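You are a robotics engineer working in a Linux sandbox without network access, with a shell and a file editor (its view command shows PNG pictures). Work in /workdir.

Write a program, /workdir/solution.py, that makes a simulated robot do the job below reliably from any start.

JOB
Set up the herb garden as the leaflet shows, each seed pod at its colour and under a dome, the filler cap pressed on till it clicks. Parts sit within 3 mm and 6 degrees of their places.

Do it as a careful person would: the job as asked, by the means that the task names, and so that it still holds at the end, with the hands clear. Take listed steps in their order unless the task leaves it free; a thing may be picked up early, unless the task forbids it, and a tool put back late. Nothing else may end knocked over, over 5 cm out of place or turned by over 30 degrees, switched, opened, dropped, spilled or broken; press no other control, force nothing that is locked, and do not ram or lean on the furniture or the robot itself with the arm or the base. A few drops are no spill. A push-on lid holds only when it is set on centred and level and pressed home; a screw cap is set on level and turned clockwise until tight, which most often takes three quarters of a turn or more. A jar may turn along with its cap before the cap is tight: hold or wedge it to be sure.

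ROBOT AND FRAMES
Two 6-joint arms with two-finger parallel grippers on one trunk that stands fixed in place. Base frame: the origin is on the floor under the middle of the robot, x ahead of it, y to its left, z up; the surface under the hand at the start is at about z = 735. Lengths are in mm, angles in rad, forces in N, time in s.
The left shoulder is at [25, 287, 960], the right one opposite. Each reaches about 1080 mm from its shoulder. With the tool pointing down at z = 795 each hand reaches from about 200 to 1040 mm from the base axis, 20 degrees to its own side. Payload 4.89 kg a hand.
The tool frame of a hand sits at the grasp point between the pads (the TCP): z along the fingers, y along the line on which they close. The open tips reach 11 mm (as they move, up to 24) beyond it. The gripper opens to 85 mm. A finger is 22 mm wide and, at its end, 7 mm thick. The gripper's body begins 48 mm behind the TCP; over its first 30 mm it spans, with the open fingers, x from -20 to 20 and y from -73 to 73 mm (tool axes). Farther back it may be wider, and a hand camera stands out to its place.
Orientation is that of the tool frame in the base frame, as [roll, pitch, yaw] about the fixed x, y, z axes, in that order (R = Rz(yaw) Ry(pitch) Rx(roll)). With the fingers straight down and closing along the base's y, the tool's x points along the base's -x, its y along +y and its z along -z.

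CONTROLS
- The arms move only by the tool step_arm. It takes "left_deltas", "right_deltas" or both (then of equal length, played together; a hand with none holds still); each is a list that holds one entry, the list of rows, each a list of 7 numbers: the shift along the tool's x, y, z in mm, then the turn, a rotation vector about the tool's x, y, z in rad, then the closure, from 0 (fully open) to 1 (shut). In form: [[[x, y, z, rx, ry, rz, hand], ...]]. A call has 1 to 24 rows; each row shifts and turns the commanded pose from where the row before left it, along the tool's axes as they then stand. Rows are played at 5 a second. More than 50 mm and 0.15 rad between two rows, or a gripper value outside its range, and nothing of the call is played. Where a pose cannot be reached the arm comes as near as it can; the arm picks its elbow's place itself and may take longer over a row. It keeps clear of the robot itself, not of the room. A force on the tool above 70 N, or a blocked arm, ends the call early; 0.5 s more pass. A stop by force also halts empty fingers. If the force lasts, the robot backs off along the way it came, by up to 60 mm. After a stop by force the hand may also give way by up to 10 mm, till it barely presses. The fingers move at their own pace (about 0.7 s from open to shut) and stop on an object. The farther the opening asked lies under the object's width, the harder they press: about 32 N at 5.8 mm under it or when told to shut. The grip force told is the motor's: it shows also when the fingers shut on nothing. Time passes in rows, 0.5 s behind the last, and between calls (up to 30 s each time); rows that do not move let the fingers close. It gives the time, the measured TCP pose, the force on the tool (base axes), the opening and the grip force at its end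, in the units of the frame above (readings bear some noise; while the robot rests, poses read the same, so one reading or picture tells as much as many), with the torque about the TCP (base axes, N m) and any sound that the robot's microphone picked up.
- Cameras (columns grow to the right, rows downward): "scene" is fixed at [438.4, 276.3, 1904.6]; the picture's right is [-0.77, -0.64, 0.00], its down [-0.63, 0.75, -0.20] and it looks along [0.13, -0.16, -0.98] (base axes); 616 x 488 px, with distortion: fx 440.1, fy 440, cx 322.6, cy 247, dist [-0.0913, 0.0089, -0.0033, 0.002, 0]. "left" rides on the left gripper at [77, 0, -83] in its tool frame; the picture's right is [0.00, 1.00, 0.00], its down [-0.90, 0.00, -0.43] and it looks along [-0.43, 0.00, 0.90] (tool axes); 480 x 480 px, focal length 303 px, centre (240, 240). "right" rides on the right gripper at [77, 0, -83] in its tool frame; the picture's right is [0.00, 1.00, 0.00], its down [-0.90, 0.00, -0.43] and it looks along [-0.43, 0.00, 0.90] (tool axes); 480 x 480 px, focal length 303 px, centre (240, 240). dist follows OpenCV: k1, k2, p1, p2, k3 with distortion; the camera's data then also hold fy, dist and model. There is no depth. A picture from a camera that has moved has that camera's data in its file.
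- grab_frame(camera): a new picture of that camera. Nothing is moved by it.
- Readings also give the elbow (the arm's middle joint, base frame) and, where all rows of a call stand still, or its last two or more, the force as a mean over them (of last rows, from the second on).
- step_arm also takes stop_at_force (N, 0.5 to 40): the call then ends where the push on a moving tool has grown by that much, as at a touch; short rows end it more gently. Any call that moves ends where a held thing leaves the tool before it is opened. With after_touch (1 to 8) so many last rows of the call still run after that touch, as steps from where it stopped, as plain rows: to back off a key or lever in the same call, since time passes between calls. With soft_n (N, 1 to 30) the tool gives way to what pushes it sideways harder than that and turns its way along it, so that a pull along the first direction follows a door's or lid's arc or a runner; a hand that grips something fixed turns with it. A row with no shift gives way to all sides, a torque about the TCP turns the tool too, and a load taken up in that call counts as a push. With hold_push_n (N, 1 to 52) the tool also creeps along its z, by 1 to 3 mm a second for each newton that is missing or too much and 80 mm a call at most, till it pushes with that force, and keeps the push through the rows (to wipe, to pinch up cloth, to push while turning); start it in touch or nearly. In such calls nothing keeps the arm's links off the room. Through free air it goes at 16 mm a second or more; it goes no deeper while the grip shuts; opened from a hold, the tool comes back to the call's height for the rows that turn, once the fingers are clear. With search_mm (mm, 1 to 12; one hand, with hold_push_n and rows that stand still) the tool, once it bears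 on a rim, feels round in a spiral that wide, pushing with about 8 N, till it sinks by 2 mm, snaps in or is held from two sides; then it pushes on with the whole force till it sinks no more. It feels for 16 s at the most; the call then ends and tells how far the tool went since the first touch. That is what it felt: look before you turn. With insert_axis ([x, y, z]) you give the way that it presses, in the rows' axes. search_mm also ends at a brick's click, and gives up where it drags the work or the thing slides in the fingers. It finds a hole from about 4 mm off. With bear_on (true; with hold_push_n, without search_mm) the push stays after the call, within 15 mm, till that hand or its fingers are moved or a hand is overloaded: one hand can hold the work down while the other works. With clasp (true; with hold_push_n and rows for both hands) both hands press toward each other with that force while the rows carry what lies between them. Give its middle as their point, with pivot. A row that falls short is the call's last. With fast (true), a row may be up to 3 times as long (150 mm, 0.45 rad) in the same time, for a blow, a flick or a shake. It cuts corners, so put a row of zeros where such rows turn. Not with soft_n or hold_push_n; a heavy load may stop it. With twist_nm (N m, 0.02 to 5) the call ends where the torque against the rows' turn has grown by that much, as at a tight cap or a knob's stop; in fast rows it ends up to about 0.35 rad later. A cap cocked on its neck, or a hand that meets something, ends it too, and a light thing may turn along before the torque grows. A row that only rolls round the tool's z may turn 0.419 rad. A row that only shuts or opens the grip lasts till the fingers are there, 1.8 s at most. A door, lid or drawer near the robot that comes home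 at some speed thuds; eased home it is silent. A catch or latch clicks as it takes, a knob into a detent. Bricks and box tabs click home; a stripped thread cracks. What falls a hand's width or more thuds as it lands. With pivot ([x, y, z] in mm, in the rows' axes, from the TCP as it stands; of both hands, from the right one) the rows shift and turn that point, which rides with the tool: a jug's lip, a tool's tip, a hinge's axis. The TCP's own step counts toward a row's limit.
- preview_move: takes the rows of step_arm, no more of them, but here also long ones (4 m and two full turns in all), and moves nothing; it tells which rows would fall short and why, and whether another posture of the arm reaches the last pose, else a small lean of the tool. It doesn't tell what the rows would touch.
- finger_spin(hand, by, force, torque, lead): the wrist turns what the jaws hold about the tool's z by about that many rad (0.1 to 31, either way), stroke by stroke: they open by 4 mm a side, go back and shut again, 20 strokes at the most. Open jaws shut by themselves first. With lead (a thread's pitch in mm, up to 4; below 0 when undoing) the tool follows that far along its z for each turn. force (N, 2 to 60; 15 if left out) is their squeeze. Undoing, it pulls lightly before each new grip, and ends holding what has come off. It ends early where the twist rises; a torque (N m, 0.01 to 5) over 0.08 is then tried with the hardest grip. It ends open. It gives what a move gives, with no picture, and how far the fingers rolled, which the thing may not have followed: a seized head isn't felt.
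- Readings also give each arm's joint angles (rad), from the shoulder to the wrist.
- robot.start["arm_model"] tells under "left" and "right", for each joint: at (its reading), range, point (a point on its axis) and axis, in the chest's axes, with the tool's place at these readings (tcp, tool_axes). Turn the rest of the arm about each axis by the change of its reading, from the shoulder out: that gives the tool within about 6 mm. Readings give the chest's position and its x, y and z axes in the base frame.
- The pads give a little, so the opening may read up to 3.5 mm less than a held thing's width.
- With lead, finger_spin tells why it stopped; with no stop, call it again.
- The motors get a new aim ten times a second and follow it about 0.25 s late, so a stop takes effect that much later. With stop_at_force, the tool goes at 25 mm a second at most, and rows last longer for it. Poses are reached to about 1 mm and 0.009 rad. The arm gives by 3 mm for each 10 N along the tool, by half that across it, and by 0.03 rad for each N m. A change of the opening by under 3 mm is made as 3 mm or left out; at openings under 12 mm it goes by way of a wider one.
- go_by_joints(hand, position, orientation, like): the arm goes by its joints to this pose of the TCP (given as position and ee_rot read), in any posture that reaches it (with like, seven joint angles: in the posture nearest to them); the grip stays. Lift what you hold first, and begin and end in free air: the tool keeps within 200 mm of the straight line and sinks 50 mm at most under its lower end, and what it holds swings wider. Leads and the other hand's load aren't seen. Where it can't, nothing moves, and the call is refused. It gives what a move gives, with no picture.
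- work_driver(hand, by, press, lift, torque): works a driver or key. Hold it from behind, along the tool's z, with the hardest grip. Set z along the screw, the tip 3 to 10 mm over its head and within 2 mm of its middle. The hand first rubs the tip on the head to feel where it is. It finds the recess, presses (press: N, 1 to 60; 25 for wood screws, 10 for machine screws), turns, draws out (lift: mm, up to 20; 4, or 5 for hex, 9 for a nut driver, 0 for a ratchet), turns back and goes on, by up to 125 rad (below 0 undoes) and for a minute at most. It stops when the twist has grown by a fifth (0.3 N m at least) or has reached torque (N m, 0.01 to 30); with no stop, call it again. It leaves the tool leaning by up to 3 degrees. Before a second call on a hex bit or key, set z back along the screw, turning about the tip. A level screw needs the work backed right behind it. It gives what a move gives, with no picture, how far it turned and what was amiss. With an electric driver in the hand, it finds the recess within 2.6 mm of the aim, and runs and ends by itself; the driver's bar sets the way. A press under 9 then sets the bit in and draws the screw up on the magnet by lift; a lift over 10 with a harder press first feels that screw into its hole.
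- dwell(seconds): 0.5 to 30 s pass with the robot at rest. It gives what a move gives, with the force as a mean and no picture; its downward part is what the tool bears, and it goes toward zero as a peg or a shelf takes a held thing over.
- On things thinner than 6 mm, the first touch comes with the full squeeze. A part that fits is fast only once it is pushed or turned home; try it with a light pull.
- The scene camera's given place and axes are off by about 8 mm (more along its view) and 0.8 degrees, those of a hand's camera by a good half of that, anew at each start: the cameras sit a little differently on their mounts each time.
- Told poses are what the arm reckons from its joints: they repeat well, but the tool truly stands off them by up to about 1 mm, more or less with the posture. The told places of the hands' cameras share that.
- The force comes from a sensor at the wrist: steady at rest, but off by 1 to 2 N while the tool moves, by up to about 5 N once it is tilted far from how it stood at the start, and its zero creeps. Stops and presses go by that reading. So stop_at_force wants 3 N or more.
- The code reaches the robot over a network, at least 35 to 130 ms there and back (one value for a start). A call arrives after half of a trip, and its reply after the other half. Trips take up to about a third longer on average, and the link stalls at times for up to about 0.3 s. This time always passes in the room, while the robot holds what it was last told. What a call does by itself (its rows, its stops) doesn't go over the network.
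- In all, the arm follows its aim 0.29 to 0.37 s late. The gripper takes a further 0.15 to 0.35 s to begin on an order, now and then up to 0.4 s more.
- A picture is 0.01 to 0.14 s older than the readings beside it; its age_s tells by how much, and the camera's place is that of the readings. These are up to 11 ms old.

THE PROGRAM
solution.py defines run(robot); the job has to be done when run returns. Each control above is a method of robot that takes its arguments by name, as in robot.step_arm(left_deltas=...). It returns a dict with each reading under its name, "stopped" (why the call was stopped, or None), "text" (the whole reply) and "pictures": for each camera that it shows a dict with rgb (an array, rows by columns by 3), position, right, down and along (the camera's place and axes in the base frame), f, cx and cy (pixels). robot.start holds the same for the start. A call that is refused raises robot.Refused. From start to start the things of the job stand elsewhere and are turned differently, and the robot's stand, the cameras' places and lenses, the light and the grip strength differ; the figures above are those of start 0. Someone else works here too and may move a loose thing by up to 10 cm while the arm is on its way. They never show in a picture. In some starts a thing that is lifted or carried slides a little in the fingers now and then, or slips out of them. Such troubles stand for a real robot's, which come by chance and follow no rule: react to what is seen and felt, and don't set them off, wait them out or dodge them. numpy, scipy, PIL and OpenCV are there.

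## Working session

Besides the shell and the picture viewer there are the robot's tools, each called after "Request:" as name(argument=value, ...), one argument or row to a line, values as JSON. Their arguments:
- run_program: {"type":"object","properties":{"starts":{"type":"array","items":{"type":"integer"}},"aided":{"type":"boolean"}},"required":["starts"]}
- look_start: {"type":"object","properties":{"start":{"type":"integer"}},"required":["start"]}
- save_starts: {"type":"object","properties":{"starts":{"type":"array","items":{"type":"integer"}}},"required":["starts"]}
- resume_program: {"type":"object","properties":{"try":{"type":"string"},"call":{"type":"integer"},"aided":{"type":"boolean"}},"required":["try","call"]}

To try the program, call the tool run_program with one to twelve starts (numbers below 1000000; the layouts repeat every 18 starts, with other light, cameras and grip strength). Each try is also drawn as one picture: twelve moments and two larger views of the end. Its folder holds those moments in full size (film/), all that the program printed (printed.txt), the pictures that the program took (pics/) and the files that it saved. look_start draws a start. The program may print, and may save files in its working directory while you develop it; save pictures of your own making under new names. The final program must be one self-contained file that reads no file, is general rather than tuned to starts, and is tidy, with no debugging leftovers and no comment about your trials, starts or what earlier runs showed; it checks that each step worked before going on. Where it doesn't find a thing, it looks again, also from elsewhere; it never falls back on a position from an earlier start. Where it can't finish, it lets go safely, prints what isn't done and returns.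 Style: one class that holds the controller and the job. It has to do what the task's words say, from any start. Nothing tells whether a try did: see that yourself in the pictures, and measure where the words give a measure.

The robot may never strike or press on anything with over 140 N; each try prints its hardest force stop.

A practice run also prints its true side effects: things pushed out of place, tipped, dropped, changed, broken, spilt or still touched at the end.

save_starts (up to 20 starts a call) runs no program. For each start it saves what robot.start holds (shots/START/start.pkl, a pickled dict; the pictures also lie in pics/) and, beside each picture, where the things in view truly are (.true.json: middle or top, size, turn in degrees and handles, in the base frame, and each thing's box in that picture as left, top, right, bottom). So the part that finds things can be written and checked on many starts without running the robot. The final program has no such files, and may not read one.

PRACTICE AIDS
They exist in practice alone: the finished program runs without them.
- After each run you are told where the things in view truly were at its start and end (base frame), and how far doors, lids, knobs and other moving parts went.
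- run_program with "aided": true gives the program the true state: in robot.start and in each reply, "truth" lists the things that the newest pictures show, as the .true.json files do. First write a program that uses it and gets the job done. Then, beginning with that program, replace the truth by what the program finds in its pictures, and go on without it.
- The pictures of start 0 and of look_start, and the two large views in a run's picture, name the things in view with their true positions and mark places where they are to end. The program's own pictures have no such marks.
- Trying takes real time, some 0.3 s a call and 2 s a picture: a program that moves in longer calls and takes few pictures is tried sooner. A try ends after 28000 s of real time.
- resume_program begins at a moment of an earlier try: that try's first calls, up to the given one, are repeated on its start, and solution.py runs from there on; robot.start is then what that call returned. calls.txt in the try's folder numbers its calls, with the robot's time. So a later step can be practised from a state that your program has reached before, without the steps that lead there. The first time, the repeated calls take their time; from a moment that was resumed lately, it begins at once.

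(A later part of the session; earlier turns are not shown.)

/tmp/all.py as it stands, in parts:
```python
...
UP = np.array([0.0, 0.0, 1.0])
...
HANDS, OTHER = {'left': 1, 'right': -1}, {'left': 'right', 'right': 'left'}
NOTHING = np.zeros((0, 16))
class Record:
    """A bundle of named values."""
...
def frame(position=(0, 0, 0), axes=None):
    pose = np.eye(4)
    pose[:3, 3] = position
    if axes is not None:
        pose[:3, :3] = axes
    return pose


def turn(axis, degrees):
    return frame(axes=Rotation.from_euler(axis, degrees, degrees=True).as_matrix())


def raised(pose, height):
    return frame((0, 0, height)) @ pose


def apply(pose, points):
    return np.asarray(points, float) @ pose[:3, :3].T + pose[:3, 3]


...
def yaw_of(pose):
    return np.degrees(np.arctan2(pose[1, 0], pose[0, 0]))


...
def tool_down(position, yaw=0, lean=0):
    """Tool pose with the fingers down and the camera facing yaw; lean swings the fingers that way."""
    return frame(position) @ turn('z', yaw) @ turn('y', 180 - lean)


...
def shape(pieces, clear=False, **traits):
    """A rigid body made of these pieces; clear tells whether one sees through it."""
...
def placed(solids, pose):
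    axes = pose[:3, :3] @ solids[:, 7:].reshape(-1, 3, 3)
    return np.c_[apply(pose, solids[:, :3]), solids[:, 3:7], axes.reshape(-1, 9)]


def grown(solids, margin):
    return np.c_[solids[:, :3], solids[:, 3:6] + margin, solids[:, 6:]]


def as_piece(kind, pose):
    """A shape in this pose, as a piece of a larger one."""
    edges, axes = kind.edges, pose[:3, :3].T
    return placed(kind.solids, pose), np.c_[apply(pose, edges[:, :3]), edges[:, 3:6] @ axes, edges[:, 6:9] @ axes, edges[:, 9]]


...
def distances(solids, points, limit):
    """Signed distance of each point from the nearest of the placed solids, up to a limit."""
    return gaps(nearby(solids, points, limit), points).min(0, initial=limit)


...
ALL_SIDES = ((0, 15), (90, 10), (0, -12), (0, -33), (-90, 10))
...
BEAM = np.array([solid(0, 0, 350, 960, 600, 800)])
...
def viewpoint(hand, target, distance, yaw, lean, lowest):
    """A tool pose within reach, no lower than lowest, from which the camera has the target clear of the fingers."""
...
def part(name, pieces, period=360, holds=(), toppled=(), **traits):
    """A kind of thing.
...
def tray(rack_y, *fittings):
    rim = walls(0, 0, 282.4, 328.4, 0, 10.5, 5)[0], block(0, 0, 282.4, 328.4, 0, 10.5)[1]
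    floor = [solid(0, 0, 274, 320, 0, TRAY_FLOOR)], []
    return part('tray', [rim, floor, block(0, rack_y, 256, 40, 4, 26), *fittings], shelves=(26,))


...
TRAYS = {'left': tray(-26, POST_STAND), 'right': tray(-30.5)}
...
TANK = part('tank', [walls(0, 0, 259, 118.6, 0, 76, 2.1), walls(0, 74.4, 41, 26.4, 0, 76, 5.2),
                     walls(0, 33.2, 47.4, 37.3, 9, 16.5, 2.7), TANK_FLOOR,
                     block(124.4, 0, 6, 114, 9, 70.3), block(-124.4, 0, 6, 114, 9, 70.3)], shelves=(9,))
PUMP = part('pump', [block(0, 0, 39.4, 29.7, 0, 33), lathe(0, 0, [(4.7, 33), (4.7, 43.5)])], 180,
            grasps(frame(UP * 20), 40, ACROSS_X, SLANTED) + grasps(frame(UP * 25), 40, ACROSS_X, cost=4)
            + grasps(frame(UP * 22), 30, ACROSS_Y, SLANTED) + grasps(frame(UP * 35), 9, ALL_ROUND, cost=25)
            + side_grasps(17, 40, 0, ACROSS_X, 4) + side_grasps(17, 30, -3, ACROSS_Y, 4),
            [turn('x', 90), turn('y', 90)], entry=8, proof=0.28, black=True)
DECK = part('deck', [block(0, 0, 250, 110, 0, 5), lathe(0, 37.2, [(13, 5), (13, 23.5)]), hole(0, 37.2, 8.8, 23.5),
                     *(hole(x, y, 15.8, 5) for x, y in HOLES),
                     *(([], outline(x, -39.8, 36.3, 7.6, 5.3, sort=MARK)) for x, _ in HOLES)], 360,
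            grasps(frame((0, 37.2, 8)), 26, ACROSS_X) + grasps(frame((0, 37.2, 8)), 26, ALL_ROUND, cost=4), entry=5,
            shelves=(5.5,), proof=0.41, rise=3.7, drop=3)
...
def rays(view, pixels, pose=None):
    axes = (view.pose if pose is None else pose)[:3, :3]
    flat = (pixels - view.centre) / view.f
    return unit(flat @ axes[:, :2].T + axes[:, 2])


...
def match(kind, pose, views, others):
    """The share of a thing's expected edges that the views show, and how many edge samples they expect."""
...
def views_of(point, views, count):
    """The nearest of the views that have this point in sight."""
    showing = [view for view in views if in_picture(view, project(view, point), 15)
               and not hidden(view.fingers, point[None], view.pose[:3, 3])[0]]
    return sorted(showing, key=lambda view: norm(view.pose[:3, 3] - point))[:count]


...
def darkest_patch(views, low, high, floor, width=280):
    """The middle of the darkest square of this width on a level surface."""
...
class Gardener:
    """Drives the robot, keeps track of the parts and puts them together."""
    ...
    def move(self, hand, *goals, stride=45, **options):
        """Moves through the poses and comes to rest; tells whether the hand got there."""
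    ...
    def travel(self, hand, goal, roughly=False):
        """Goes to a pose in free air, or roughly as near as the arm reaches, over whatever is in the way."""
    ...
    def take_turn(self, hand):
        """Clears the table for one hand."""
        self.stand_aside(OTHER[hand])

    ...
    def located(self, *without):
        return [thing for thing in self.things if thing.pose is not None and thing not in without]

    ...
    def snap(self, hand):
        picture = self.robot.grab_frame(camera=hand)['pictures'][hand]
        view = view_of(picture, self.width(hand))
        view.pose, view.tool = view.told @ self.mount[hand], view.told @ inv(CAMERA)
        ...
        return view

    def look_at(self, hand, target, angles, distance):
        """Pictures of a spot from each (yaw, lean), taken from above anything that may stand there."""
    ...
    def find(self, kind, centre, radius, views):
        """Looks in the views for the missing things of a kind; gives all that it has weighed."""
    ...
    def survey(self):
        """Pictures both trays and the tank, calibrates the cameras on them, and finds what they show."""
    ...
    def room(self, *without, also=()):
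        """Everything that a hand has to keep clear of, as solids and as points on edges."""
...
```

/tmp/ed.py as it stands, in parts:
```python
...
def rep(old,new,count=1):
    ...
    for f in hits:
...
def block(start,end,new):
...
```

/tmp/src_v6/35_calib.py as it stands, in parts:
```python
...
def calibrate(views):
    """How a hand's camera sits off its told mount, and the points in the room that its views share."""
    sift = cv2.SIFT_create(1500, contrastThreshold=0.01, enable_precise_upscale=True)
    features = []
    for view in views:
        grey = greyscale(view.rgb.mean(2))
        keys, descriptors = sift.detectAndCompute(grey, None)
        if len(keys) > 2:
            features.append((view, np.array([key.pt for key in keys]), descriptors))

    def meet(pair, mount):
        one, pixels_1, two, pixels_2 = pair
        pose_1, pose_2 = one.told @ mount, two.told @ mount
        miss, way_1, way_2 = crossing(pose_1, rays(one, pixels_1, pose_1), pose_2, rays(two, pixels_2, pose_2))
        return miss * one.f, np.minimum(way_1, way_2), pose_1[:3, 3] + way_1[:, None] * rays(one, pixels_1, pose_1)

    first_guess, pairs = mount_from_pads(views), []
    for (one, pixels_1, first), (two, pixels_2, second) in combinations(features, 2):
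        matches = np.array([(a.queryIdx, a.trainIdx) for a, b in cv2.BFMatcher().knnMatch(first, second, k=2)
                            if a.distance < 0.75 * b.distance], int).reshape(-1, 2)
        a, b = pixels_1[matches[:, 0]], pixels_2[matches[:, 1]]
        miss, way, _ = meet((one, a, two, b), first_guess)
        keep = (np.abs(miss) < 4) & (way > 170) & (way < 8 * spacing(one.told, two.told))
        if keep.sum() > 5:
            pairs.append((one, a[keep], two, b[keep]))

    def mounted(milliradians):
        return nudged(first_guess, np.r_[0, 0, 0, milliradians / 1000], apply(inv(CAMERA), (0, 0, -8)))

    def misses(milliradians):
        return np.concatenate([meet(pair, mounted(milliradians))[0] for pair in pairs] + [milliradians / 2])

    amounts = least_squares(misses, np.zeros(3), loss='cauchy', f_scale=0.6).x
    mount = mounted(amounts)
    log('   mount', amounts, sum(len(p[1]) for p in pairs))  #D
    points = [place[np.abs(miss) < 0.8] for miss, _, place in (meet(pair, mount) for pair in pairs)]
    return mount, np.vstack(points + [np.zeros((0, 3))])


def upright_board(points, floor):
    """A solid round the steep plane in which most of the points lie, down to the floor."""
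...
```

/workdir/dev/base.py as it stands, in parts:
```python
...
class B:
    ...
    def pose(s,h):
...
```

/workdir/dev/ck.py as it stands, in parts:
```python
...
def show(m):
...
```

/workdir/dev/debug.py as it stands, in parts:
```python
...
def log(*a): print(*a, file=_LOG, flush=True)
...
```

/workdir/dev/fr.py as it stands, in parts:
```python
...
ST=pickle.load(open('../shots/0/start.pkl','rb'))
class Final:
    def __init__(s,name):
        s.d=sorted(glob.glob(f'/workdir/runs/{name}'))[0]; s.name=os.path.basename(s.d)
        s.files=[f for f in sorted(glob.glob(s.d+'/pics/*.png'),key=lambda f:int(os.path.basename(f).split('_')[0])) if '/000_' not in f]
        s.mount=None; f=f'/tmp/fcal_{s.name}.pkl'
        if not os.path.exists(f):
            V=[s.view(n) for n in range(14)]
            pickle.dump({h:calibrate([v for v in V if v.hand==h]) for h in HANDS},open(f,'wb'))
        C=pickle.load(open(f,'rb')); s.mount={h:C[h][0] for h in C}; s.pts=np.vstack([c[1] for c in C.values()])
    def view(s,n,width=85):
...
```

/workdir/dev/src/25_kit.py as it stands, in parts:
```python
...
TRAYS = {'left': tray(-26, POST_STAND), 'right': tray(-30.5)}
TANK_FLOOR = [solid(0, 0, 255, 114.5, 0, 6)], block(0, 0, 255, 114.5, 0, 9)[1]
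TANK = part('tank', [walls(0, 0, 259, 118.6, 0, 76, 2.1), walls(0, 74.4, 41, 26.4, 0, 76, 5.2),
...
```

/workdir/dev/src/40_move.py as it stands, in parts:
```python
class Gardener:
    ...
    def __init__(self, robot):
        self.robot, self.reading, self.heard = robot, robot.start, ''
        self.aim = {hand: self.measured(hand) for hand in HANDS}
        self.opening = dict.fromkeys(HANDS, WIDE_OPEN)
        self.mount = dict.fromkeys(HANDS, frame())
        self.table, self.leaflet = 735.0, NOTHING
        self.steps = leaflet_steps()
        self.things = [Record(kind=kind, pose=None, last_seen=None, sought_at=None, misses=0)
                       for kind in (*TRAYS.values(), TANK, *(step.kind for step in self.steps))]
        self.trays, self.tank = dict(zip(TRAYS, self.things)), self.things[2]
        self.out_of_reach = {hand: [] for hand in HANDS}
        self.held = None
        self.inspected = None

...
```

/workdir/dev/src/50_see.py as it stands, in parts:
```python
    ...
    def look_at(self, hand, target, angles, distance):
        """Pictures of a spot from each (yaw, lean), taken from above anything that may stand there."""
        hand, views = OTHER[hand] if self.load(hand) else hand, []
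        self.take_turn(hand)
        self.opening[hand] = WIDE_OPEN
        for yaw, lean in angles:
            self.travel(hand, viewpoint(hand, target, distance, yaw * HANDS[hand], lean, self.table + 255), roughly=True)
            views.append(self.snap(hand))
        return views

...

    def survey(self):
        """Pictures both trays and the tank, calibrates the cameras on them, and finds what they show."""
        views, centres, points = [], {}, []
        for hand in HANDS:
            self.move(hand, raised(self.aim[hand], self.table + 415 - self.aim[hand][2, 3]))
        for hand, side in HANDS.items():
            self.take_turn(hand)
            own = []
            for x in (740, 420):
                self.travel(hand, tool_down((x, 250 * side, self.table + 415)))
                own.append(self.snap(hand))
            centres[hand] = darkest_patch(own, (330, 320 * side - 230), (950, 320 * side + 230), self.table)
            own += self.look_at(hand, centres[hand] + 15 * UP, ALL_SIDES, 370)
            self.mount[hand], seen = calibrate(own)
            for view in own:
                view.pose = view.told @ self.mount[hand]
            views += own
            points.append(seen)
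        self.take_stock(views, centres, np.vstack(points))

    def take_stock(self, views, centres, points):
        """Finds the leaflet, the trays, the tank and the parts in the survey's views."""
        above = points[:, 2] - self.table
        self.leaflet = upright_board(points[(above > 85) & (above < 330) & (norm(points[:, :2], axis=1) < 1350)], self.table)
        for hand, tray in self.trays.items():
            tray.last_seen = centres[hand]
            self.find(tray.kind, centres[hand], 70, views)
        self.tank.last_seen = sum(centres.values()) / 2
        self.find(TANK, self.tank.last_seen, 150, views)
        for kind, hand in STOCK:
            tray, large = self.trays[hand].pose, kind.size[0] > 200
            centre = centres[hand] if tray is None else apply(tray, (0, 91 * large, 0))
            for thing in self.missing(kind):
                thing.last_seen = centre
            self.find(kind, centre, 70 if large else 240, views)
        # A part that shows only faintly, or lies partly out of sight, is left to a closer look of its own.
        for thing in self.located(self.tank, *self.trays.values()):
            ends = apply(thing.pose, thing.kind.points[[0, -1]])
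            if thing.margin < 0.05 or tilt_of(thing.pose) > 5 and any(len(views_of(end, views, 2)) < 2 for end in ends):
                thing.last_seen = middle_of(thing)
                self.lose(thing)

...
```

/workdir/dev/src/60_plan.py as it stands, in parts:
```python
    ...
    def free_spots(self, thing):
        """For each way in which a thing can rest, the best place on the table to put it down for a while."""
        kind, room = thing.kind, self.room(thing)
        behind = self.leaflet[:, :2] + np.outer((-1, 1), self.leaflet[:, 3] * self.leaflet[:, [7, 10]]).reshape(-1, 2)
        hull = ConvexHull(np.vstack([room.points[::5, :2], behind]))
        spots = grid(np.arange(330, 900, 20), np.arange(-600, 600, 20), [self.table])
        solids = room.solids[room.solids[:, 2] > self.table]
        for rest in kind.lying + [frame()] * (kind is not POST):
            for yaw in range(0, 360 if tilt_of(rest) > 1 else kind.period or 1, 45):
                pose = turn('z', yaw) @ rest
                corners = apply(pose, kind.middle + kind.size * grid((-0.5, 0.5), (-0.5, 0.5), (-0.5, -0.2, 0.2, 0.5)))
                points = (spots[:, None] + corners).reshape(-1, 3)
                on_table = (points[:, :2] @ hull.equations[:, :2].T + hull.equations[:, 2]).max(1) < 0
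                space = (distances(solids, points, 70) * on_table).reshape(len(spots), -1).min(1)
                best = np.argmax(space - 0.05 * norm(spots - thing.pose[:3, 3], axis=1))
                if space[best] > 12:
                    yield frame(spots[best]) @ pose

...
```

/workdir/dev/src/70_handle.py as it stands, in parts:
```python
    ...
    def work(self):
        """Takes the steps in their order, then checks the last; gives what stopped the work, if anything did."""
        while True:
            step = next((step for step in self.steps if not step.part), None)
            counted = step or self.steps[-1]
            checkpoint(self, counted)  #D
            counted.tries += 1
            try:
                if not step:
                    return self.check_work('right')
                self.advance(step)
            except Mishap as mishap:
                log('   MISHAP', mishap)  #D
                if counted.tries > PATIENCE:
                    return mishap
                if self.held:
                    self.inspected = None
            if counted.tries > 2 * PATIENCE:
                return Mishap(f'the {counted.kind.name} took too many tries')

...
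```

View /tmp/m.png

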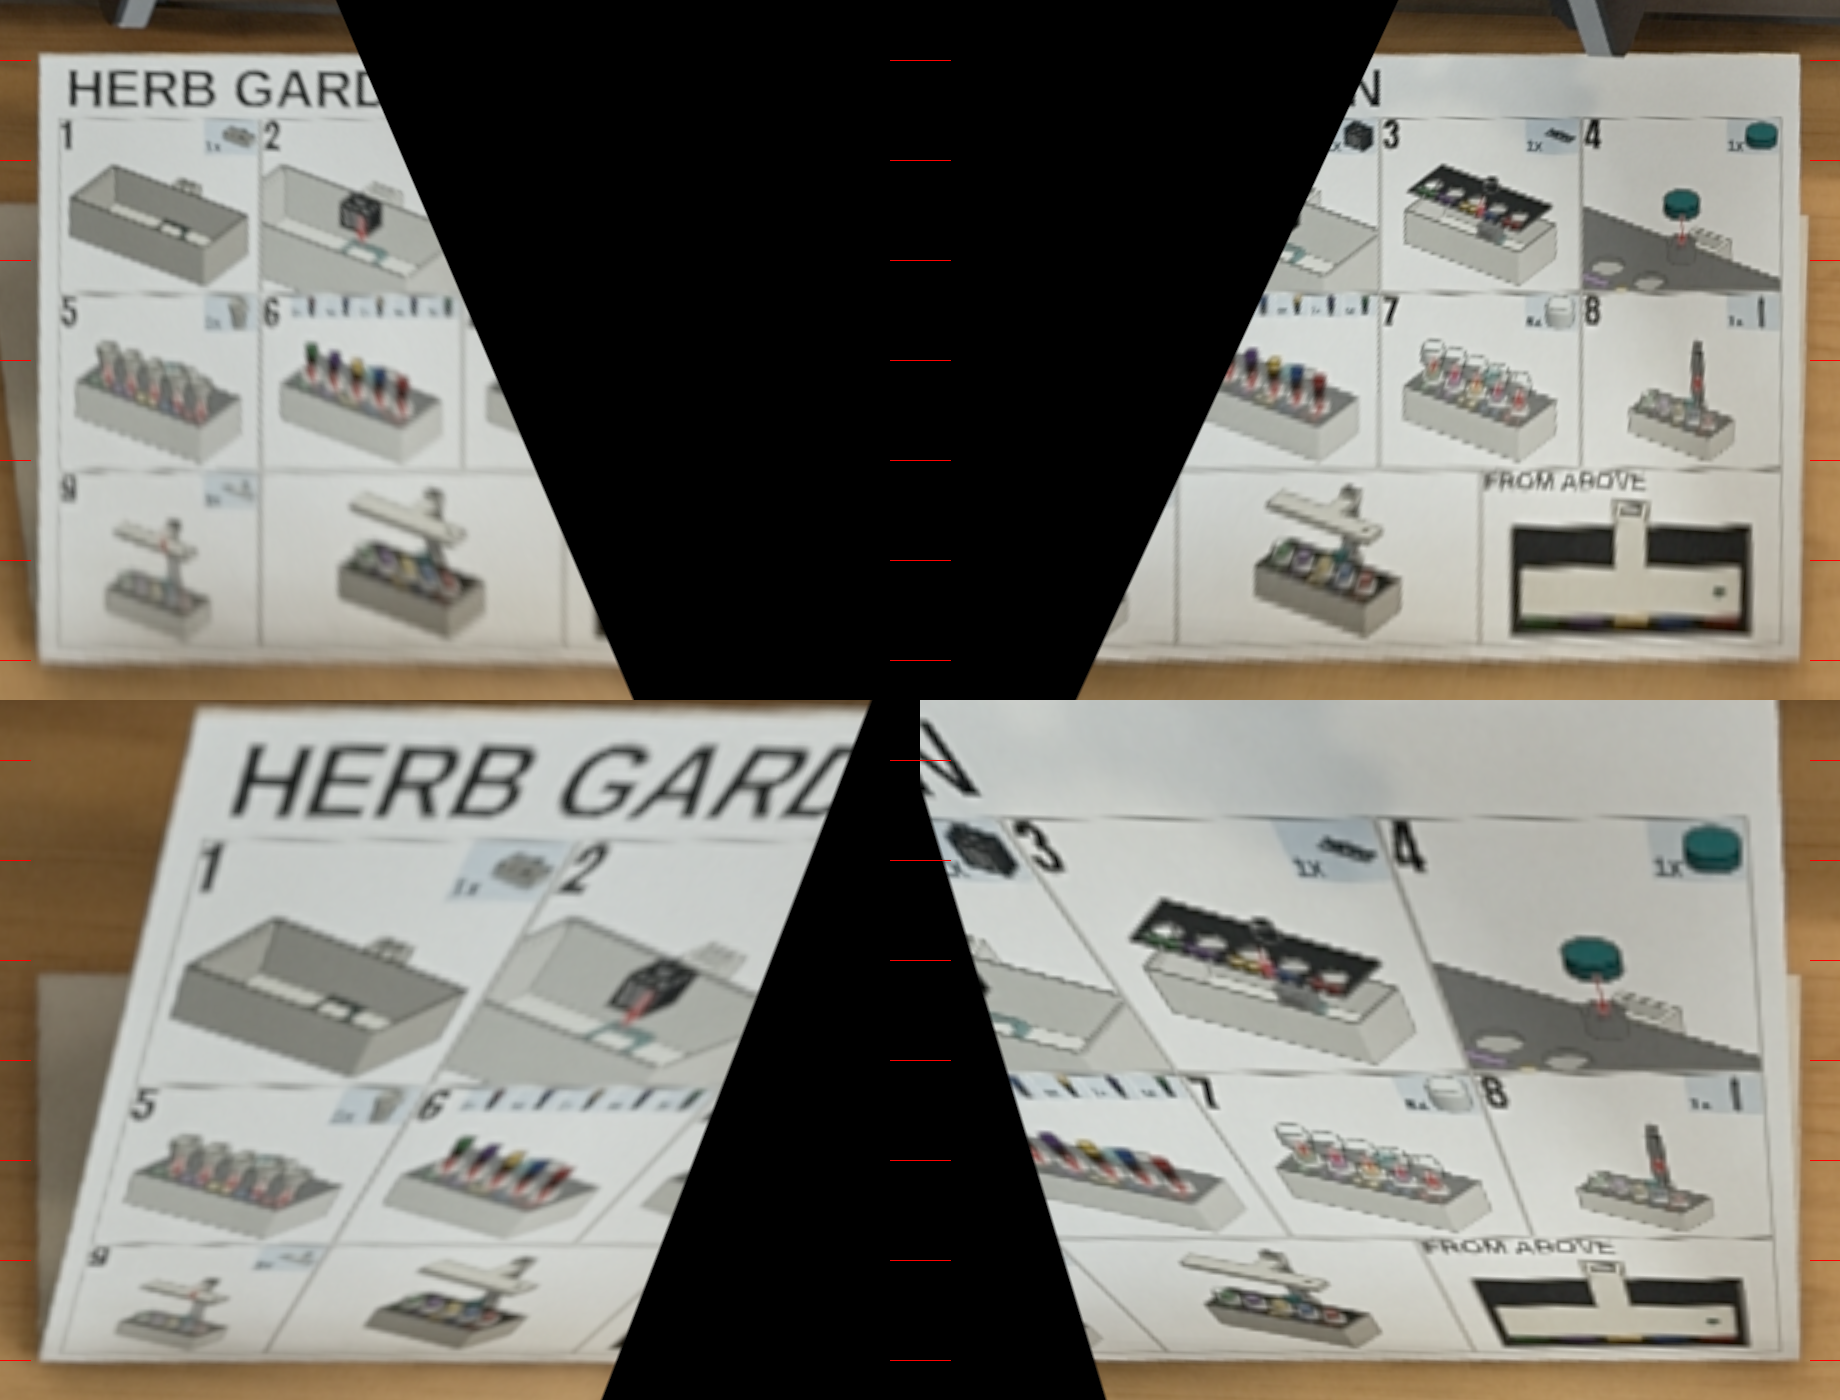

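```bash
cd /workdir/dev; cp -r src /tmp/src_v7; cat ed.py; grep -n "leaflet\|upright_board" src/*.py | grep -v leaflet_steps; cat > a.py <<'E'
from fr import *
K=part('leaflet',[as_piece(shape([block(0,1,420,2,0,303)]),frame((0,0,2))@turn('x',-30)),block(0,97,420,192,0,2)])
for name in sys.argv[1:]:
    R=Final(name); V=[R.view(n) for n in range(14)]
    C={h:darkest_patch([v for v in V if v.hand==h][:2],(330,sg*320-230),(950,sg*320+230),735) for h,sg in HANDS.items()}
    c=sum(C.values())/2
    G=Gardener(Record(start=ST)); G.things.append(Record(kind=K,pose=None)); t=time.time()
    F=G.find(K,c+(240,0,0),150,V); T=G.things[-1]
    best=max(F,key=lambda f:f.score)
    print(name,T.pose is not None,np.round(best.pose[:3,3]-c),round(yaw_of(best.pose)),np.round(sorted([f.score for f in F])[::-1][:4],2),len(views_of(apply(best.pose,K.middle),V,9)),round(match(K,best.pose,V,NOTHING)[0],2),round(time.time()-t,1))
E
ls ../runs | grep -E "^0(23|32|28)" | xargs -P2 -n5 python a.py
```

```text
import glob
def rep(old,new,count=1):
    hits=[f for f in sorted(glob.glob('/workdir/dev/src/*.py'))+['/workdir/dev/debug.py'] if old in open(f).read()]
    n=sum(open(f).read().count(old) for f in hits)
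    assert n==count,(n,old)
    for f in hits:
        s=open(f).read(); open(f,'w').write(s.replace(old,new))
def block(start,end,new):
    hits=[f for f in sorted(glob.glob('/workdir/dev/src/*.py')) if start in open(f).read()]
    assert len(hits)==1,(hits,start)
    s=open(hits[0]).read(); assert s.count(start)==1,start
    a=s.index(start); b=s.index(end,a+1) if end else len(s)
    open(hits[0],'w').write(s[:a]+new+s[b:])
src/25_kit.py:106:    """The steps in the leaflet's order: a kind of part, the step that it sits on, and where on that."""
src/35_calib.py:60:def upright_board(points, floor):
src/40_move.py:9:        self.table, self.leaflet = 735.0, NOTHING
src/50_see.py:19:        return np.vstack([self.leaflet, *(placed(thing.kind.solids, thing.pose)
src/50_see.py:37:        """Whether a finding would hang in the air, be inside something, or be a drawing on the leaflet."""
src/50_see.py:50:                or kind is POST and distances(self.leaflet, points, 16).min() < 15
src/50_see.py:194:        """Finds the leaflet, the trays, the tank and the parts in the survey's views."""
src/50_see.py:196:        self.leaflet = upright_board(points[(above > 85) & (above < 330) & (norm(points[:, :2], axis=1) < 1350)], self.table)
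src/60_plan.py:5:        furniture = np.vstack([BEAM, self.leaflet])
src/60_plan.py:81:        behind = self.leaflet[:, :2] + np.outer((-1, 1), self.leaflet[:, 3] * self.leaflet[:, [7, 10]]).reshape(-1, 2)
023_start54 False [203.  75.   3.] 82 [0.16 0.13 0.   0.  ] 5 0.22 4.2
023_start55 False [186.  39.   8.] 91 [0.2  0.17 0.   0.  ] 3 0.17 3.8
023_start56 False [267.  57.  -4.] 86 [0.14 0.13 0.13 0.  ] 4 0.15 3.6
023_start57 True [218. -13.   0.] -98 [0.86 0.45 0.2  0.15] 2 0.72 3.5
023_start58 False [217.  35.   4.] 79 [0.15 0.1  0.08 0.  ] 5 0.17 3.6
023_start49 False [109. 159.   9.] 178 [0.39 0.31 0.29 0.1 ] 3 0.33 4.2
023_start50 True [218.  28.   1.] -85 [0.88 0.6  0.29 0.15] 2 0.66 3.8
023_start51 True [228.  10.  -1.] -88 [0.89 0.26 0.21 0.18] 2 0.84 3.7
023_start52 True [203. -13.   1.] -90 [0.86 0.49 0.39 0.24] 2 0.78 3.6
023_start53 False [224. -40.  -1.] 87 [0.16 0.1  0.07 0.  ] 4 0.16 3.8
028_start156 False [215. -66.   2.] 94 [0.19 0.15 0.   0.  ] 6 0.17 3.2
028_start170 True [196. -27.  -3.] -87 [0.77 0.49 0.4  0.18] 2 0.5 4.0
028_start179 False [223.  -9.  -0.] 87 [0.16 0.   0.   0.  ] 5 0.16 3.8
028_start50 True [218.  28.   1.] -85 [0.89 0.6  0.2  0.18] 2 0.68 4.0
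032_start59 False [200. -62.   1.] 86 [0.12 0.06 0.   0.  ] 3 0.17 3.8
028_start106 True [184.  -7.   1.] -89 [0.89 0.43 0.18 0.14] 2 0.81 3.1
028_start121 True [183. -69.   3.] -92 [0.86 0.69 0.39 0.36] 2 0.82 4.2
028_start123 True [224.  13.  -1.] -88 [0.81 0.36 0.26 0.16] 2 0.63 3.9
028_start135 True [185. -42.  -1.] -92 [0.83 0.69 0.26 0.2 ] 2 0.72 4.2
028_start150 True [193.  -7.  -1.] -91 [0.9  0.64 0.19 0.19] 2 0.77 4.1
032_start65 True [221.  81.   1.] -92 [0.9  0.59 0.58 0.14] 2 0.69 4.0
032_start66 False [398. -52.  -1.] -87 [0.25 0.24 0.2  0.  ] 2 0.25 4.1
032_start67 True [209. -69.  -0.] -92 [0.89 0.35 0.33 0.28] 2 0.78 4.3
032_start68 True [213.  27.   0.] -85 [0.88 0.27 0.2  0.13] 2 0.72 4.1
032_start60 True [193.  -6.  -0.] -91 [0.83 0.22 0.19 0.18] 3 0.74 4.1
032_start61 True [205. -87.   4.] -82 [0.84 0.54 0.53 0.1 ] 3 0.77 3.8
032_start62 True [174. -27.   1.] -87 [0.89 0.63 0.61 0.26] 2 0.81 4.2
032_start63 True [206. -36.  -0.] -93 [0.83 0.68 0.22 0.2 ] 3 0.75 4.1
032_start64 False [138. 157.   4.] -169 [0.32 0.12 0.09 0.07] 5 0.25 4.0
```

```bash
cd /workdir/dev; cat debug.py | head -70; cat build.py; grep -n "#D" src/*.py | head -40; cat t6.py
```

```text
# ======== development harness
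import pickle, time, os, sys, traceback
np.set_printoptions(suppress=True, precision=2, linewidth=200)
cv2.setNumThreads(1)
_LOG = open('log.txt', 'w'); _CALLS = [0]; _META = []; _TRUTH = []; _FITS = []; _T0 = time.time()
_KINDS = {**TRAYS, **{k.name: k for k in (TANK, PUMP, DECK, CAP, POT, POD, DOME, POST, HOOD)}}
def _kn(k): return next(n for n, v in _KINDS.items() if v is k)
def log(*a): print(*a, file=_LOG, flush=True)
def ps(p): return f'({p[0,3]:.1f},{p[1,3]:.1f},{p[2,3]:.1f} y{yaw_of(p):.1f} t{tilt_of(p):.1f})'
class _P(pickle.Pickler):
    def persistent_id(s, o):
        if o is Record: return 'Record'
        return next((n for n, v in _KINDS.items() if v is o), None)
class _U(pickle.Unpickler):
    def persistent_load(s, n): return Record if n == 'Record' else _KINDS[n]
class _Stop(BaseException): pass
def checkpoint(G, step):
    i = G.steps.index(step)
    if G.held is None or True: log(f'== step {i} {step.kind.name} call {_CALLS[0]} t={G.reading["time"]:.0f} real={time.time()-_T0:.0f} cpu={time.process_time():.0f}')
    os.makedirs('ck', exist_ok=True)
    _P(open(f'ck/{_CALLS[0]}.pkl', 'wb')).dump({k: v for k, v in G.__dict__.items() if k != 'robot'})
    pickle.dump((_META, _FITS), open('meta.pkl', 'wb'))
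    if i >= STOP_AT: raise _Stop
def resume(G):
    if RESUME:
        C = [(_U(open(f'/workdir/runs/{r}/ck/{c}.pkl', 'rb')).load(), c) for r, c in RESUME]
        d, _CALLS[0] = min(C, key=lambda x: abs(x[0]['reading']['time'] - G.robot.start['time']) + sum(norm(np.subtract(x[0]['reading'][h + '_position'], G.robot.start[h + '_position'])) for h in HANDS))
        G.__dict__.update(d)
        for a, b in zip(G.steps, leaflet_steps()): a.offset = b.offset
        G.reading = G.robot.start
    return RESUME
def keep_view(G, hand, view, picture):
    view.hand = hand; view.n = len(_META); os.makedirs('v', exist_ok=True)
    cv2.imwrite(f'v/{view.n}.png', np.asarray(picture['rgb'])[..., ::-1])
    _META.append(dict({k: v for k, v in picture.items() if k != 'rgb'}, hand=view.hand, fingers=view.fingers, mount=G.mount[view.hand], width=G.width(hand), truth=list(_TRUTH), aim=G.aim[view.hand], call=_CALLS[0], things=[(_kn(t.kind), t.pose) for t in G.things]))
def note_fit(G, tag, thing, pose, view):
    others = G.opaque(thing); sc, n = match(thing.kind, pose, [view], others); R = G.aim[view.hand][:3, :3]
    d = (apply(pose, thing.kind.middle) - apply(thing.pose, thing.kind.middle)) @ R
    r = np.degrees(Rotation.from_matrix(pose[:3, :3] @ thing.pose[:3, :3].T).as_rotvec()) @ R
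    tr = ''
    if tag in ('held', 'confirm'):
        c = apply(pose, thing.kind.middle); near = [t for t in _TRUTH if t['name'][-3:] == thing.kind.name[-3:] and norm(t['centre'] - c) < 30]
        if near: t = min(near, key=lambda t: norm(t['centre'] - c)); tr = f" TRUE d={((t['centre'] - c) @ R).round(1)} t{t['tilt']}"
    log(f'   {tag}#{len(_FITS)} {thing.kind.name} v{view.n} {sc:.2f}/{n} d={d.round(1)} r={r.round(1)}{tr}')
    _FITS.append(dict(tag=tag, kind=_kn(thing.kind), before=thing.pose, pose=pose, view=view.n, others=others, score=sc, count=n, d=d, r=r))
def note_hold(G, thing, before, now, gain, moved, view, score):
    R = view.tool[:3, :3]; p = apply(view.tool, (0, 0, 14)); D = now @ inv(before)
    log(f'   hold {score - gain:.2f} gain {gain:.2f} moved {moved:.1f} d={((apply(D, p) - p) @ R).round(1)} r={(np.degrees(Rotation.from_matrix(D[:3, :3]).as_rotvec()) @ R).round(1)}')
def note_seat(G, step, pose, score, count, fine, views):
    k = step.kind; L = inv(G.seat(step)) @ pose; d = apply(L, k.middle) - k.middle
    log(f'   sits#{len(_FITS)} {k.name} {G.steps.index(step)} v{views[-1].n}x{len(views)} {score:.2f}/{count} d={d.round(1)} y{yaw_of(L):.1f} t{tilt_of(pose):.1f} {"" if fine else "BAD"}')
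    _FITS.append(dict(tag='sits', kind=_kn(k), before=G.seat(step), pose=pose, view=views[-1].n, nv=len(views), others=G.opaque(step.part), score=score, count=count, d=d, step=G.steps.index(step)))
def note_move(m):
    if m.cost == np.inf: return log('   no plan')
    a, b = (angle_between((p @ m.grasp.pose)[:3, 2], -UP) for p in (m.thing.pose, m.goal))
    log(f'   plan {m.thing.kind.name}{ps(m.thing.pose)} {"" if m.step else "PARK" + ps(m.goal)} {m.hand} c{m.cost:.0f} ({m.pick.cost:.0f},{m.place.cost:.0f}) w{m.grasp.width} o{m.pick.opening}/{m.place.opening} lean {a:.0f}/{b:.0f}')
class _Proxy:
    def __init__(s, r): s._r = r; s.start = r.start; s.Refused = r.Refused
    def __getattr__(s, n):
        def call(**k):
            _CALLS[0] += 1
            o = getattr(s._r, n)(**k)
            extra = {a: b for a, b in o.items() if not a.startswith(('left_', 'right_', 'chest', 'stopped')) and 'joints allow' not in a and a not in ('time', 'text', 'stopped', 'pictures', 'truth')}
            if n == 'grab_frame': _TRUTH[:] = o.get('truth') or []
            if o.get('heard'): log('   heard', _CALLS[0], o['heard'])
            return o
        return call
_run = run
import sys,glob,re
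a=dict(x.split('=') for x in sys.argv[1:])
s=''.join(open(f).read() for f in sorted(glob.glob('/workdir/dev/src/*.py')))
if 'final' in a:
    s=''.join(l for l in s.splitlines(True) if not l.rstrip().endswith('#D'))
else:
    r=list(zip(a['run'].split(','),map(int,a['call'].split(',')))) if 'run' in a else None
    s+=f"\nRESUME={r}\nSTOP_AT={a.get('stop',99)}\n"+open('/workdir/dev/debug.py').read()+(open(a['extra']).read() if 'extra' in a else '')
compile(s,'s','exec'); open('/workdir/solution.py','w').write(s); print(len(s.splitlines()),'lines')
src/35_calib.py:17:    log('   pads', pose[:3, 3], np.array(match(pads, pose, [mean], NOTHING)))  #D
src/35_calib.py:55:    log('   mount', amounts, sum(len(p[1]) for p in pairs))  #D
src/40_move.py:44:                if 'changed by as much' not in str(self.reading['stopped']): log('   stop:', str(self.reading['stopped'])[:200], self.force(hand))  #D
src/40_move.py:59:        if not arrived and not self.reading['stopped']: log('   SHORT', ps(goals[-1]), ps(self.aim[hand]), [l for l in self.reading['text'].split('\n') if 'reach' in l])  #D
src/50_see.py:33:        log('   LOST', thing.kind.name, ps(thing.pose))  #D
src/50_see.py:62:        keep_view(self, hand, view, picture)  #D
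src/50_see.py:123:                log('   found', kind.name, ps(found.pose), round(found.score, 2))  #D
src/50_see.py:136:        if self.missing(kind): log('   not found', kind.name, [(ps(f.pose), round(f.score, 2)) for f in sorted(findings, key=lambda f: -f.score) if not self.impossible(kind, f.pose, f.score)][:2])  #D
src/50_see.py:145:        log('   review', kind.name, round(before, 2), round(now, 2), (pose - thing.pose)[:2, 3].round(1))  #D
src/50_see.py:227:        log('   side', view.n, (seen - tank)[:3, 3].round(1), np.array(match(self.assembly(self.garden()), seen, [view], self.opaque(*self.garden()))))  #D
src/50_see.py:242:        log(f'   register v{views[-1].n} {score:.2f}/{count} d={(pose[:3, 3] - tank[:3, 3]).round(1)} yaw {yaw_of(pose) - yaw_of(tank):.2f}')  #D
src/50_see.py:266:        note_seat(self, step, pose, score, count, fine, views)  #D
src/70_handle.py:9:        note_fit(self, 'confirm', thing, pose, view)  #D
src/70_handle.py:22:        note_hold(self, thing, before, now, gain, moved, views[0], score)  #D
src/70_handle.py:27:        for view in views: note_fit(self, 'held', thing, thing.pose, view)  #D
src/70_handle.py:63:        log('   grip', arrived, self.width(hand), self.reading[hand + '_grasp_force'], self.force(hand))  #D
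src/70_handle.py:92:            log('   touch', round(short, 1), (self.aim[hand] - start)[:2, 3].round(1), self.force(hand), self.width(hand), self.reading[hand + '_grasp_force'])  #D
src/70_handle.py:97:                log('   search', self.force(hand), (self.reading['stopped'] or '')[28:50], self.reading.get(f'the {hand} tool went since the first touch'))  #D
src/70_handle.py:126:            log('   aim', (goal[:3, 3] - thing.pose[:3, 3]) @ tool[:3, :3], self.width(hand))  #D
src/70_handle.py:158:        log('   square', np.degrees(angle))  #D
src/70_handle.py:180:        note_fit(self, 'cap', cap, fit(CAP, raised(cap.pose, CAP_STROKE), [view := self.snap(hand)], self.opaque(cap), ANY_WAY[:, 2:3]), view)  #D
src/70_handle.py:184:            log('   press', depth, round(self.measured(hand)[2, 3] - tool[2, 3], 1), self.force(hand), self.heard)  #D
src/70_handle.py:217:        note_move(move)  #D
src/70_handle.py:238:            checkpoint(self, counted)  #D
src/70_handle.py:245:                log('   MISHAP', mishap)  #D
src/70_handle.py:268:        resume(self)  #D
from off import *
import off
KN={**TRAYS,**{k.name:k for k in(TANK,PUMP,DECK,CAP,POT,POD,DOME,POST,HOOD)}}
def world(s):
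    st=pickle.load(open(f'../shots/{s}/start.pkl','rb')); G=Gardener(Record(start=st))
    f=f'/tmp/w{s}.pkl'
    if not os.path.exists(f):
        W,pts,tr=load(s); L=[]; off.log=lambda *a: L.append(' '.join(a[1:])) if 0 else L.append(a[1][-4:]+str(a[3])) if a[0].strip()=='found' else L.append(str(a))
        t=time.time()
        G.take_stock(list(W.values()),{h:darkest_patch([W[f'o{h[0]}0'],W[f'o{h[0]}1']],(330,sg*320-230),(950,sg*320+230),735) for h,sg in HANDS.items()},pts)
        print(s,f'{time.time()-t:.0f}s',' '.join(l[:200] for l in L),flush=True)
        pickle.dump(([t.pose for t in G.things],G.leaflet),open(f,'wb'))
    P,G.leaflet=pickle.load(open(f,'rb'))
    for t,p in zip(G.things,P): t.last_seen=None if p is None else p[:3,3]
    for t,p in zip(G.things,P): t.pose=p
    return G
if __name__=='__main__':
  for s in map(int,sys.argv[1:]):
    G=world(s); print('   missing',[t.kind.name for t in G.things if t.pose is None],[ps(inv(G.trays['left'].pose)@t.pose) for t in G.things if t.kind in(POST,PUMP) and t.pose is not None])
```

```bash
cd /workdir/dev; cat > e.py <<'E'
from ed import *
rep("""TANK_FLOOR = [solid""","""BOARD = as_piece(shape([block(0, 1, 420, 2, 0, 303)]), frame(2 * UP) @ turn('x', -30))
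LEAFLET = part('leaflet', [BOARD, block(0, 97, 420, 192, 0, 2)], proof=0.55)
TANK_FLOOR = [solid""")
block("def upright_board(",None,"")
rep('''"""How a hand's camera sits off its told mount, and the points in the room that its views share."""''','''"""How a hand's camera sits off its told mount, going by the fingers and by the features that its views share."""''')
rep("""        return miss * one.f, np.minimum(way_1, way_2), pose_1[:3, 3] + way_1[:, None] * rays(one, pixels_1, pose_1)
""","""        return miss * one.f, np.minimum(way_1, way_2)
""")
rep("miss, way, _ = meet(","miss, way = meet(")
rep("""    mount = mounted(amounts)
""","")
rep("""    points = [place[np.abs(miss) < 0.8] for miss, _, place in (meet(pair, mount) for pair in pairs)]
    return mount, np.vstack(points + [np.zeros((0, 3))])
""","""    return mounted(amounts)
""")
rep("self.table, self.leaflet = 735.0, NOTHING","self.table = 735.0")
rep("(*TRAYS.values(), TANK, *(step","(*TRAYS.values(), TANK, LEAFLET, *(step")
rep("self.trays, self.tank = dict(zip(TRAYS, self.things)), self.things[2]","self.trays, self.tank, self.leaflet = dict(zip(TRAYS, self.things)), *self.things[2:4]")
rep("""        return np.vstack([self.leaflet, *(placed(thing.kind.solids, thing.pose)
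                                          for thing in self.located(*without) if not thing.kind.clear)])
""","""        return np.vstack([NOTHING, *(placed(thing.kind.solids, thing.pose)
                                     for thing in self.located(*without) if not thing.kind.clear)])

    def board(self):
        \"\"\"The leaflet's board, with a margin round it.\"\"\"
        return NOTHING if self.leaflet.pose is None else placed(grown(LEAFLET.solids[:1], 6), self.leaflet.pose)
""")
rep("distances(self.leaflet, points, 16)","distances(self.board(), points, 16)")
rep("np.vstack([BEAM, self.leaflet])","np.vstack([BEAM, self.board()])")
block("        behind = self.leaflet[","        spots = grid","        hull = ConvexHull(room.points[::5, :2])\n")
block("    def survey(self):","        for hand, tray in self.trays.items():\n            tray.last_seen",'''    def survey(self):
        """Pictures the trays, the tank and the leaflet, calibrates the cameras on them, and finds what they show."""
        views, centres = [], {}
        for hand in HANDS:
            self.move(hand, raised(self.aim[hand], self.table + 415 - self.aim[hand][2, 3]))
        for hand, side in HANDS.items():
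            self.take_turn(hand)
            own = []
            for x in (740, 420):
                self.travel(hand, tool_down((x, 250 * side, self.table + 415)))
                own.append(self.snap(hand))
            centres[hand] = darkest_patch(own, (330, 320 * side - 230), (950, 320 * side + 230), self.table)
            own += self.look_at(hand, centres[hand] + 15 * UP, ALL_SIDES, 370)
            own += self.look_at(hand, centres[hand] + (200, -300 * side, 70), [(-15, 15)], 480)
            self.mount[hand] = calibrate(own)
            for view in own:
                view.pose = view.told @ self.mount[hand]
            views += own
        self.take_stock(views, centres)

    def take_stock(self, views, centres):
        """Finds the trays, the tank, the leaflet behind it and the parts in the survey's views."""
''')
rep("""        self.find(TANK, self.tank.last_seen, 150, views)
""","""        self.leaflet.last_seen = self.tank.last_seen + (200, 0, 0)
        for thing in (self.tank, self.leaflet):
            self.find(thing.kind, thing.last_seen, 150, views)
""")
rep("self.located(self.tank, *self.trays.values()):","self.located(self.tank, self.leaflet, *self.trays.values()):")
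rep("""        for yaw, lean in angles:
            self.travel(hand, viewpoint(hand, target, distance, yaw * HANDS[hand], lean, self.table + 255), roughly=True)
""","""        leaflet_missed = self.leaflet.pose is None and self.leaflet.last_seen is not None
        lowest = self.table + 255 + 70 * leaflet_missed
        for yaw, lean in angles:
            self.travel(hand, viewpoint(hand, target, distance, yaw * HANDS[hand], lean, lowest), roughly=True)
""")
rep("""            except Mishap as mishap:
""","""            except Exception as mishap:  # also where a picture shows too little to reckon with
                if not isinstance(mishap, Mishap): traceback.print_exc(); log('   CRASH')  #D
""")
rep("for k in (TANK, PUMP, DECK,","for k in (TANK, LEAFLET, PUMP, DECK,")
E
python e.py; tail -12 src/35_calib.py | cat -A | tail -8; sed -n 70,100p debug.py; sed -n 30,60p off.py; cat lg.sh ev.sh
```

```text
    def misses(milliradians):$
        return np.concatenate([meet(pair, mounted(milliradians))[0] for pair in pairs] + [milliradians / 2])$
$
    amounts = least_squares(misses, np.zeros(3), loss='cauchy', f_scale=0.6).x$
    log('   mount', amounts, sum(len(p[1]) for p in pairs))  #D$
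    return mounted(amounts)$
$
$
_run = run
def run(robot):
    try: _run(_Proxy(robot))
    except _Stop: pass
    except Exception: log(traceback.format_exc()); print('CRASH', traceback.format_exc()[-200:])
    finally: pickle.dump((_META, _FITS), open('meta.pkl', 'wb')); log(f'END calls {_CALLS[0]} real={time.time()-_T0:.0f} cpu={time.process_time():.0f}')
    tr=json.load(open(f'/workdir/shots/{s}/pics/000_scene.true.json'))['things']
    return W,np.vstack([c[1] for c in C.values()]),tr
VERB=[0]
def log(*a):
    if VERB[0]: print(*a)
def keep_view(*a): pass
def ps(p): return f'({p[0,3]:.1f},{p[1,3]:.1f},{p[2,3]:.1f} y{yaw_of(p):.1f} t{tilt_of(p):.1f})'
#!/bin/bash
# lg.sh run from to [width]
awk "/== step $2 /{p=1} /== step $3 /{p=0} p" /workdir/runs/$1*/log.txt | grep -v -e 'sits.*x3.*[0-9] $' -e '0.00/0' -e '^left' -e '^right' -e '== ' -e 'stop: stopped in row 3' | sed -e 's/^ *//' -e 's/d=\[0. 0. 0.\] r=\[0. 0. 0.\]//' -e 's/  */ /g' -e 's/stopped in row 3 .*commanded pose is now the measured one \[.time: [0-9.]*.,/SANK/' -e 's/the [a-z]* tool went since the first touch//' | uniq | cut -c1-${4:-120}
#!/bin/bash
# ev.sh run [n] : events only
awk '/== step/{k=$3} /MISHAP|LOST|SHORT|search|thud|square|Traceback|no plan|stop: .*(left the tool|blocked|70 N)/{print k": "$0} /sits.*BAD/{split($0,a,"/"); split(a[2],b," "); if (b[1]>=50 && !(k>13 && /seed pod/)) print k": "$0} /touch/{if ($2>2.5||$2<-3) print k": "$1,$2}' /workdir/runs/$1/log.txt | sed -e 's/  */ /g' | cut -c1-110 | uniq | head -${2:-30}
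```

```bash
cd /workdir/dev; python - <<'E'
s=open('fr.py').read()
s=s.replace("f=f'/tmp/fcal_{s.name}.pkl'","f=f'/tmp/fcal2_{s.name}.pkl'; s.N=14 if int(s.name[:3])<=32 else 16").replace("range(14)","range(s.N)").replace("s.mount={h:C[h][0] for h in C}; s.pts=np.vstack([c[1] for c in C.values()])","s.mount=C").replace(",s.pts)",")")
open('fr.py','w').write(s)
E
python build.py stop=1; sed -n '/def calibrate/,/^class/p' ../solution.py | tail -12
```

```text
1807 lines
    def mounted(milliradians):
        return nudged(first_guess, np.r_[0, 0, 0, milliradians / 1000], apply(inv(CAMERA), (0, 0, -8)))

    def misses(milliradians):
        return np.concatenate([meet(pair, mounted(milliradians))[0] for pair in pairs] + [milliradians / 2])

    amounts = least_squares(misses, np.zeros(3), loss='cauchy', f_scale=0.6).x
    log('   mount', amounts, sum(len(p[1]) for p in pairs))  #D
    return mounted(amounts)


class Gardener:
```

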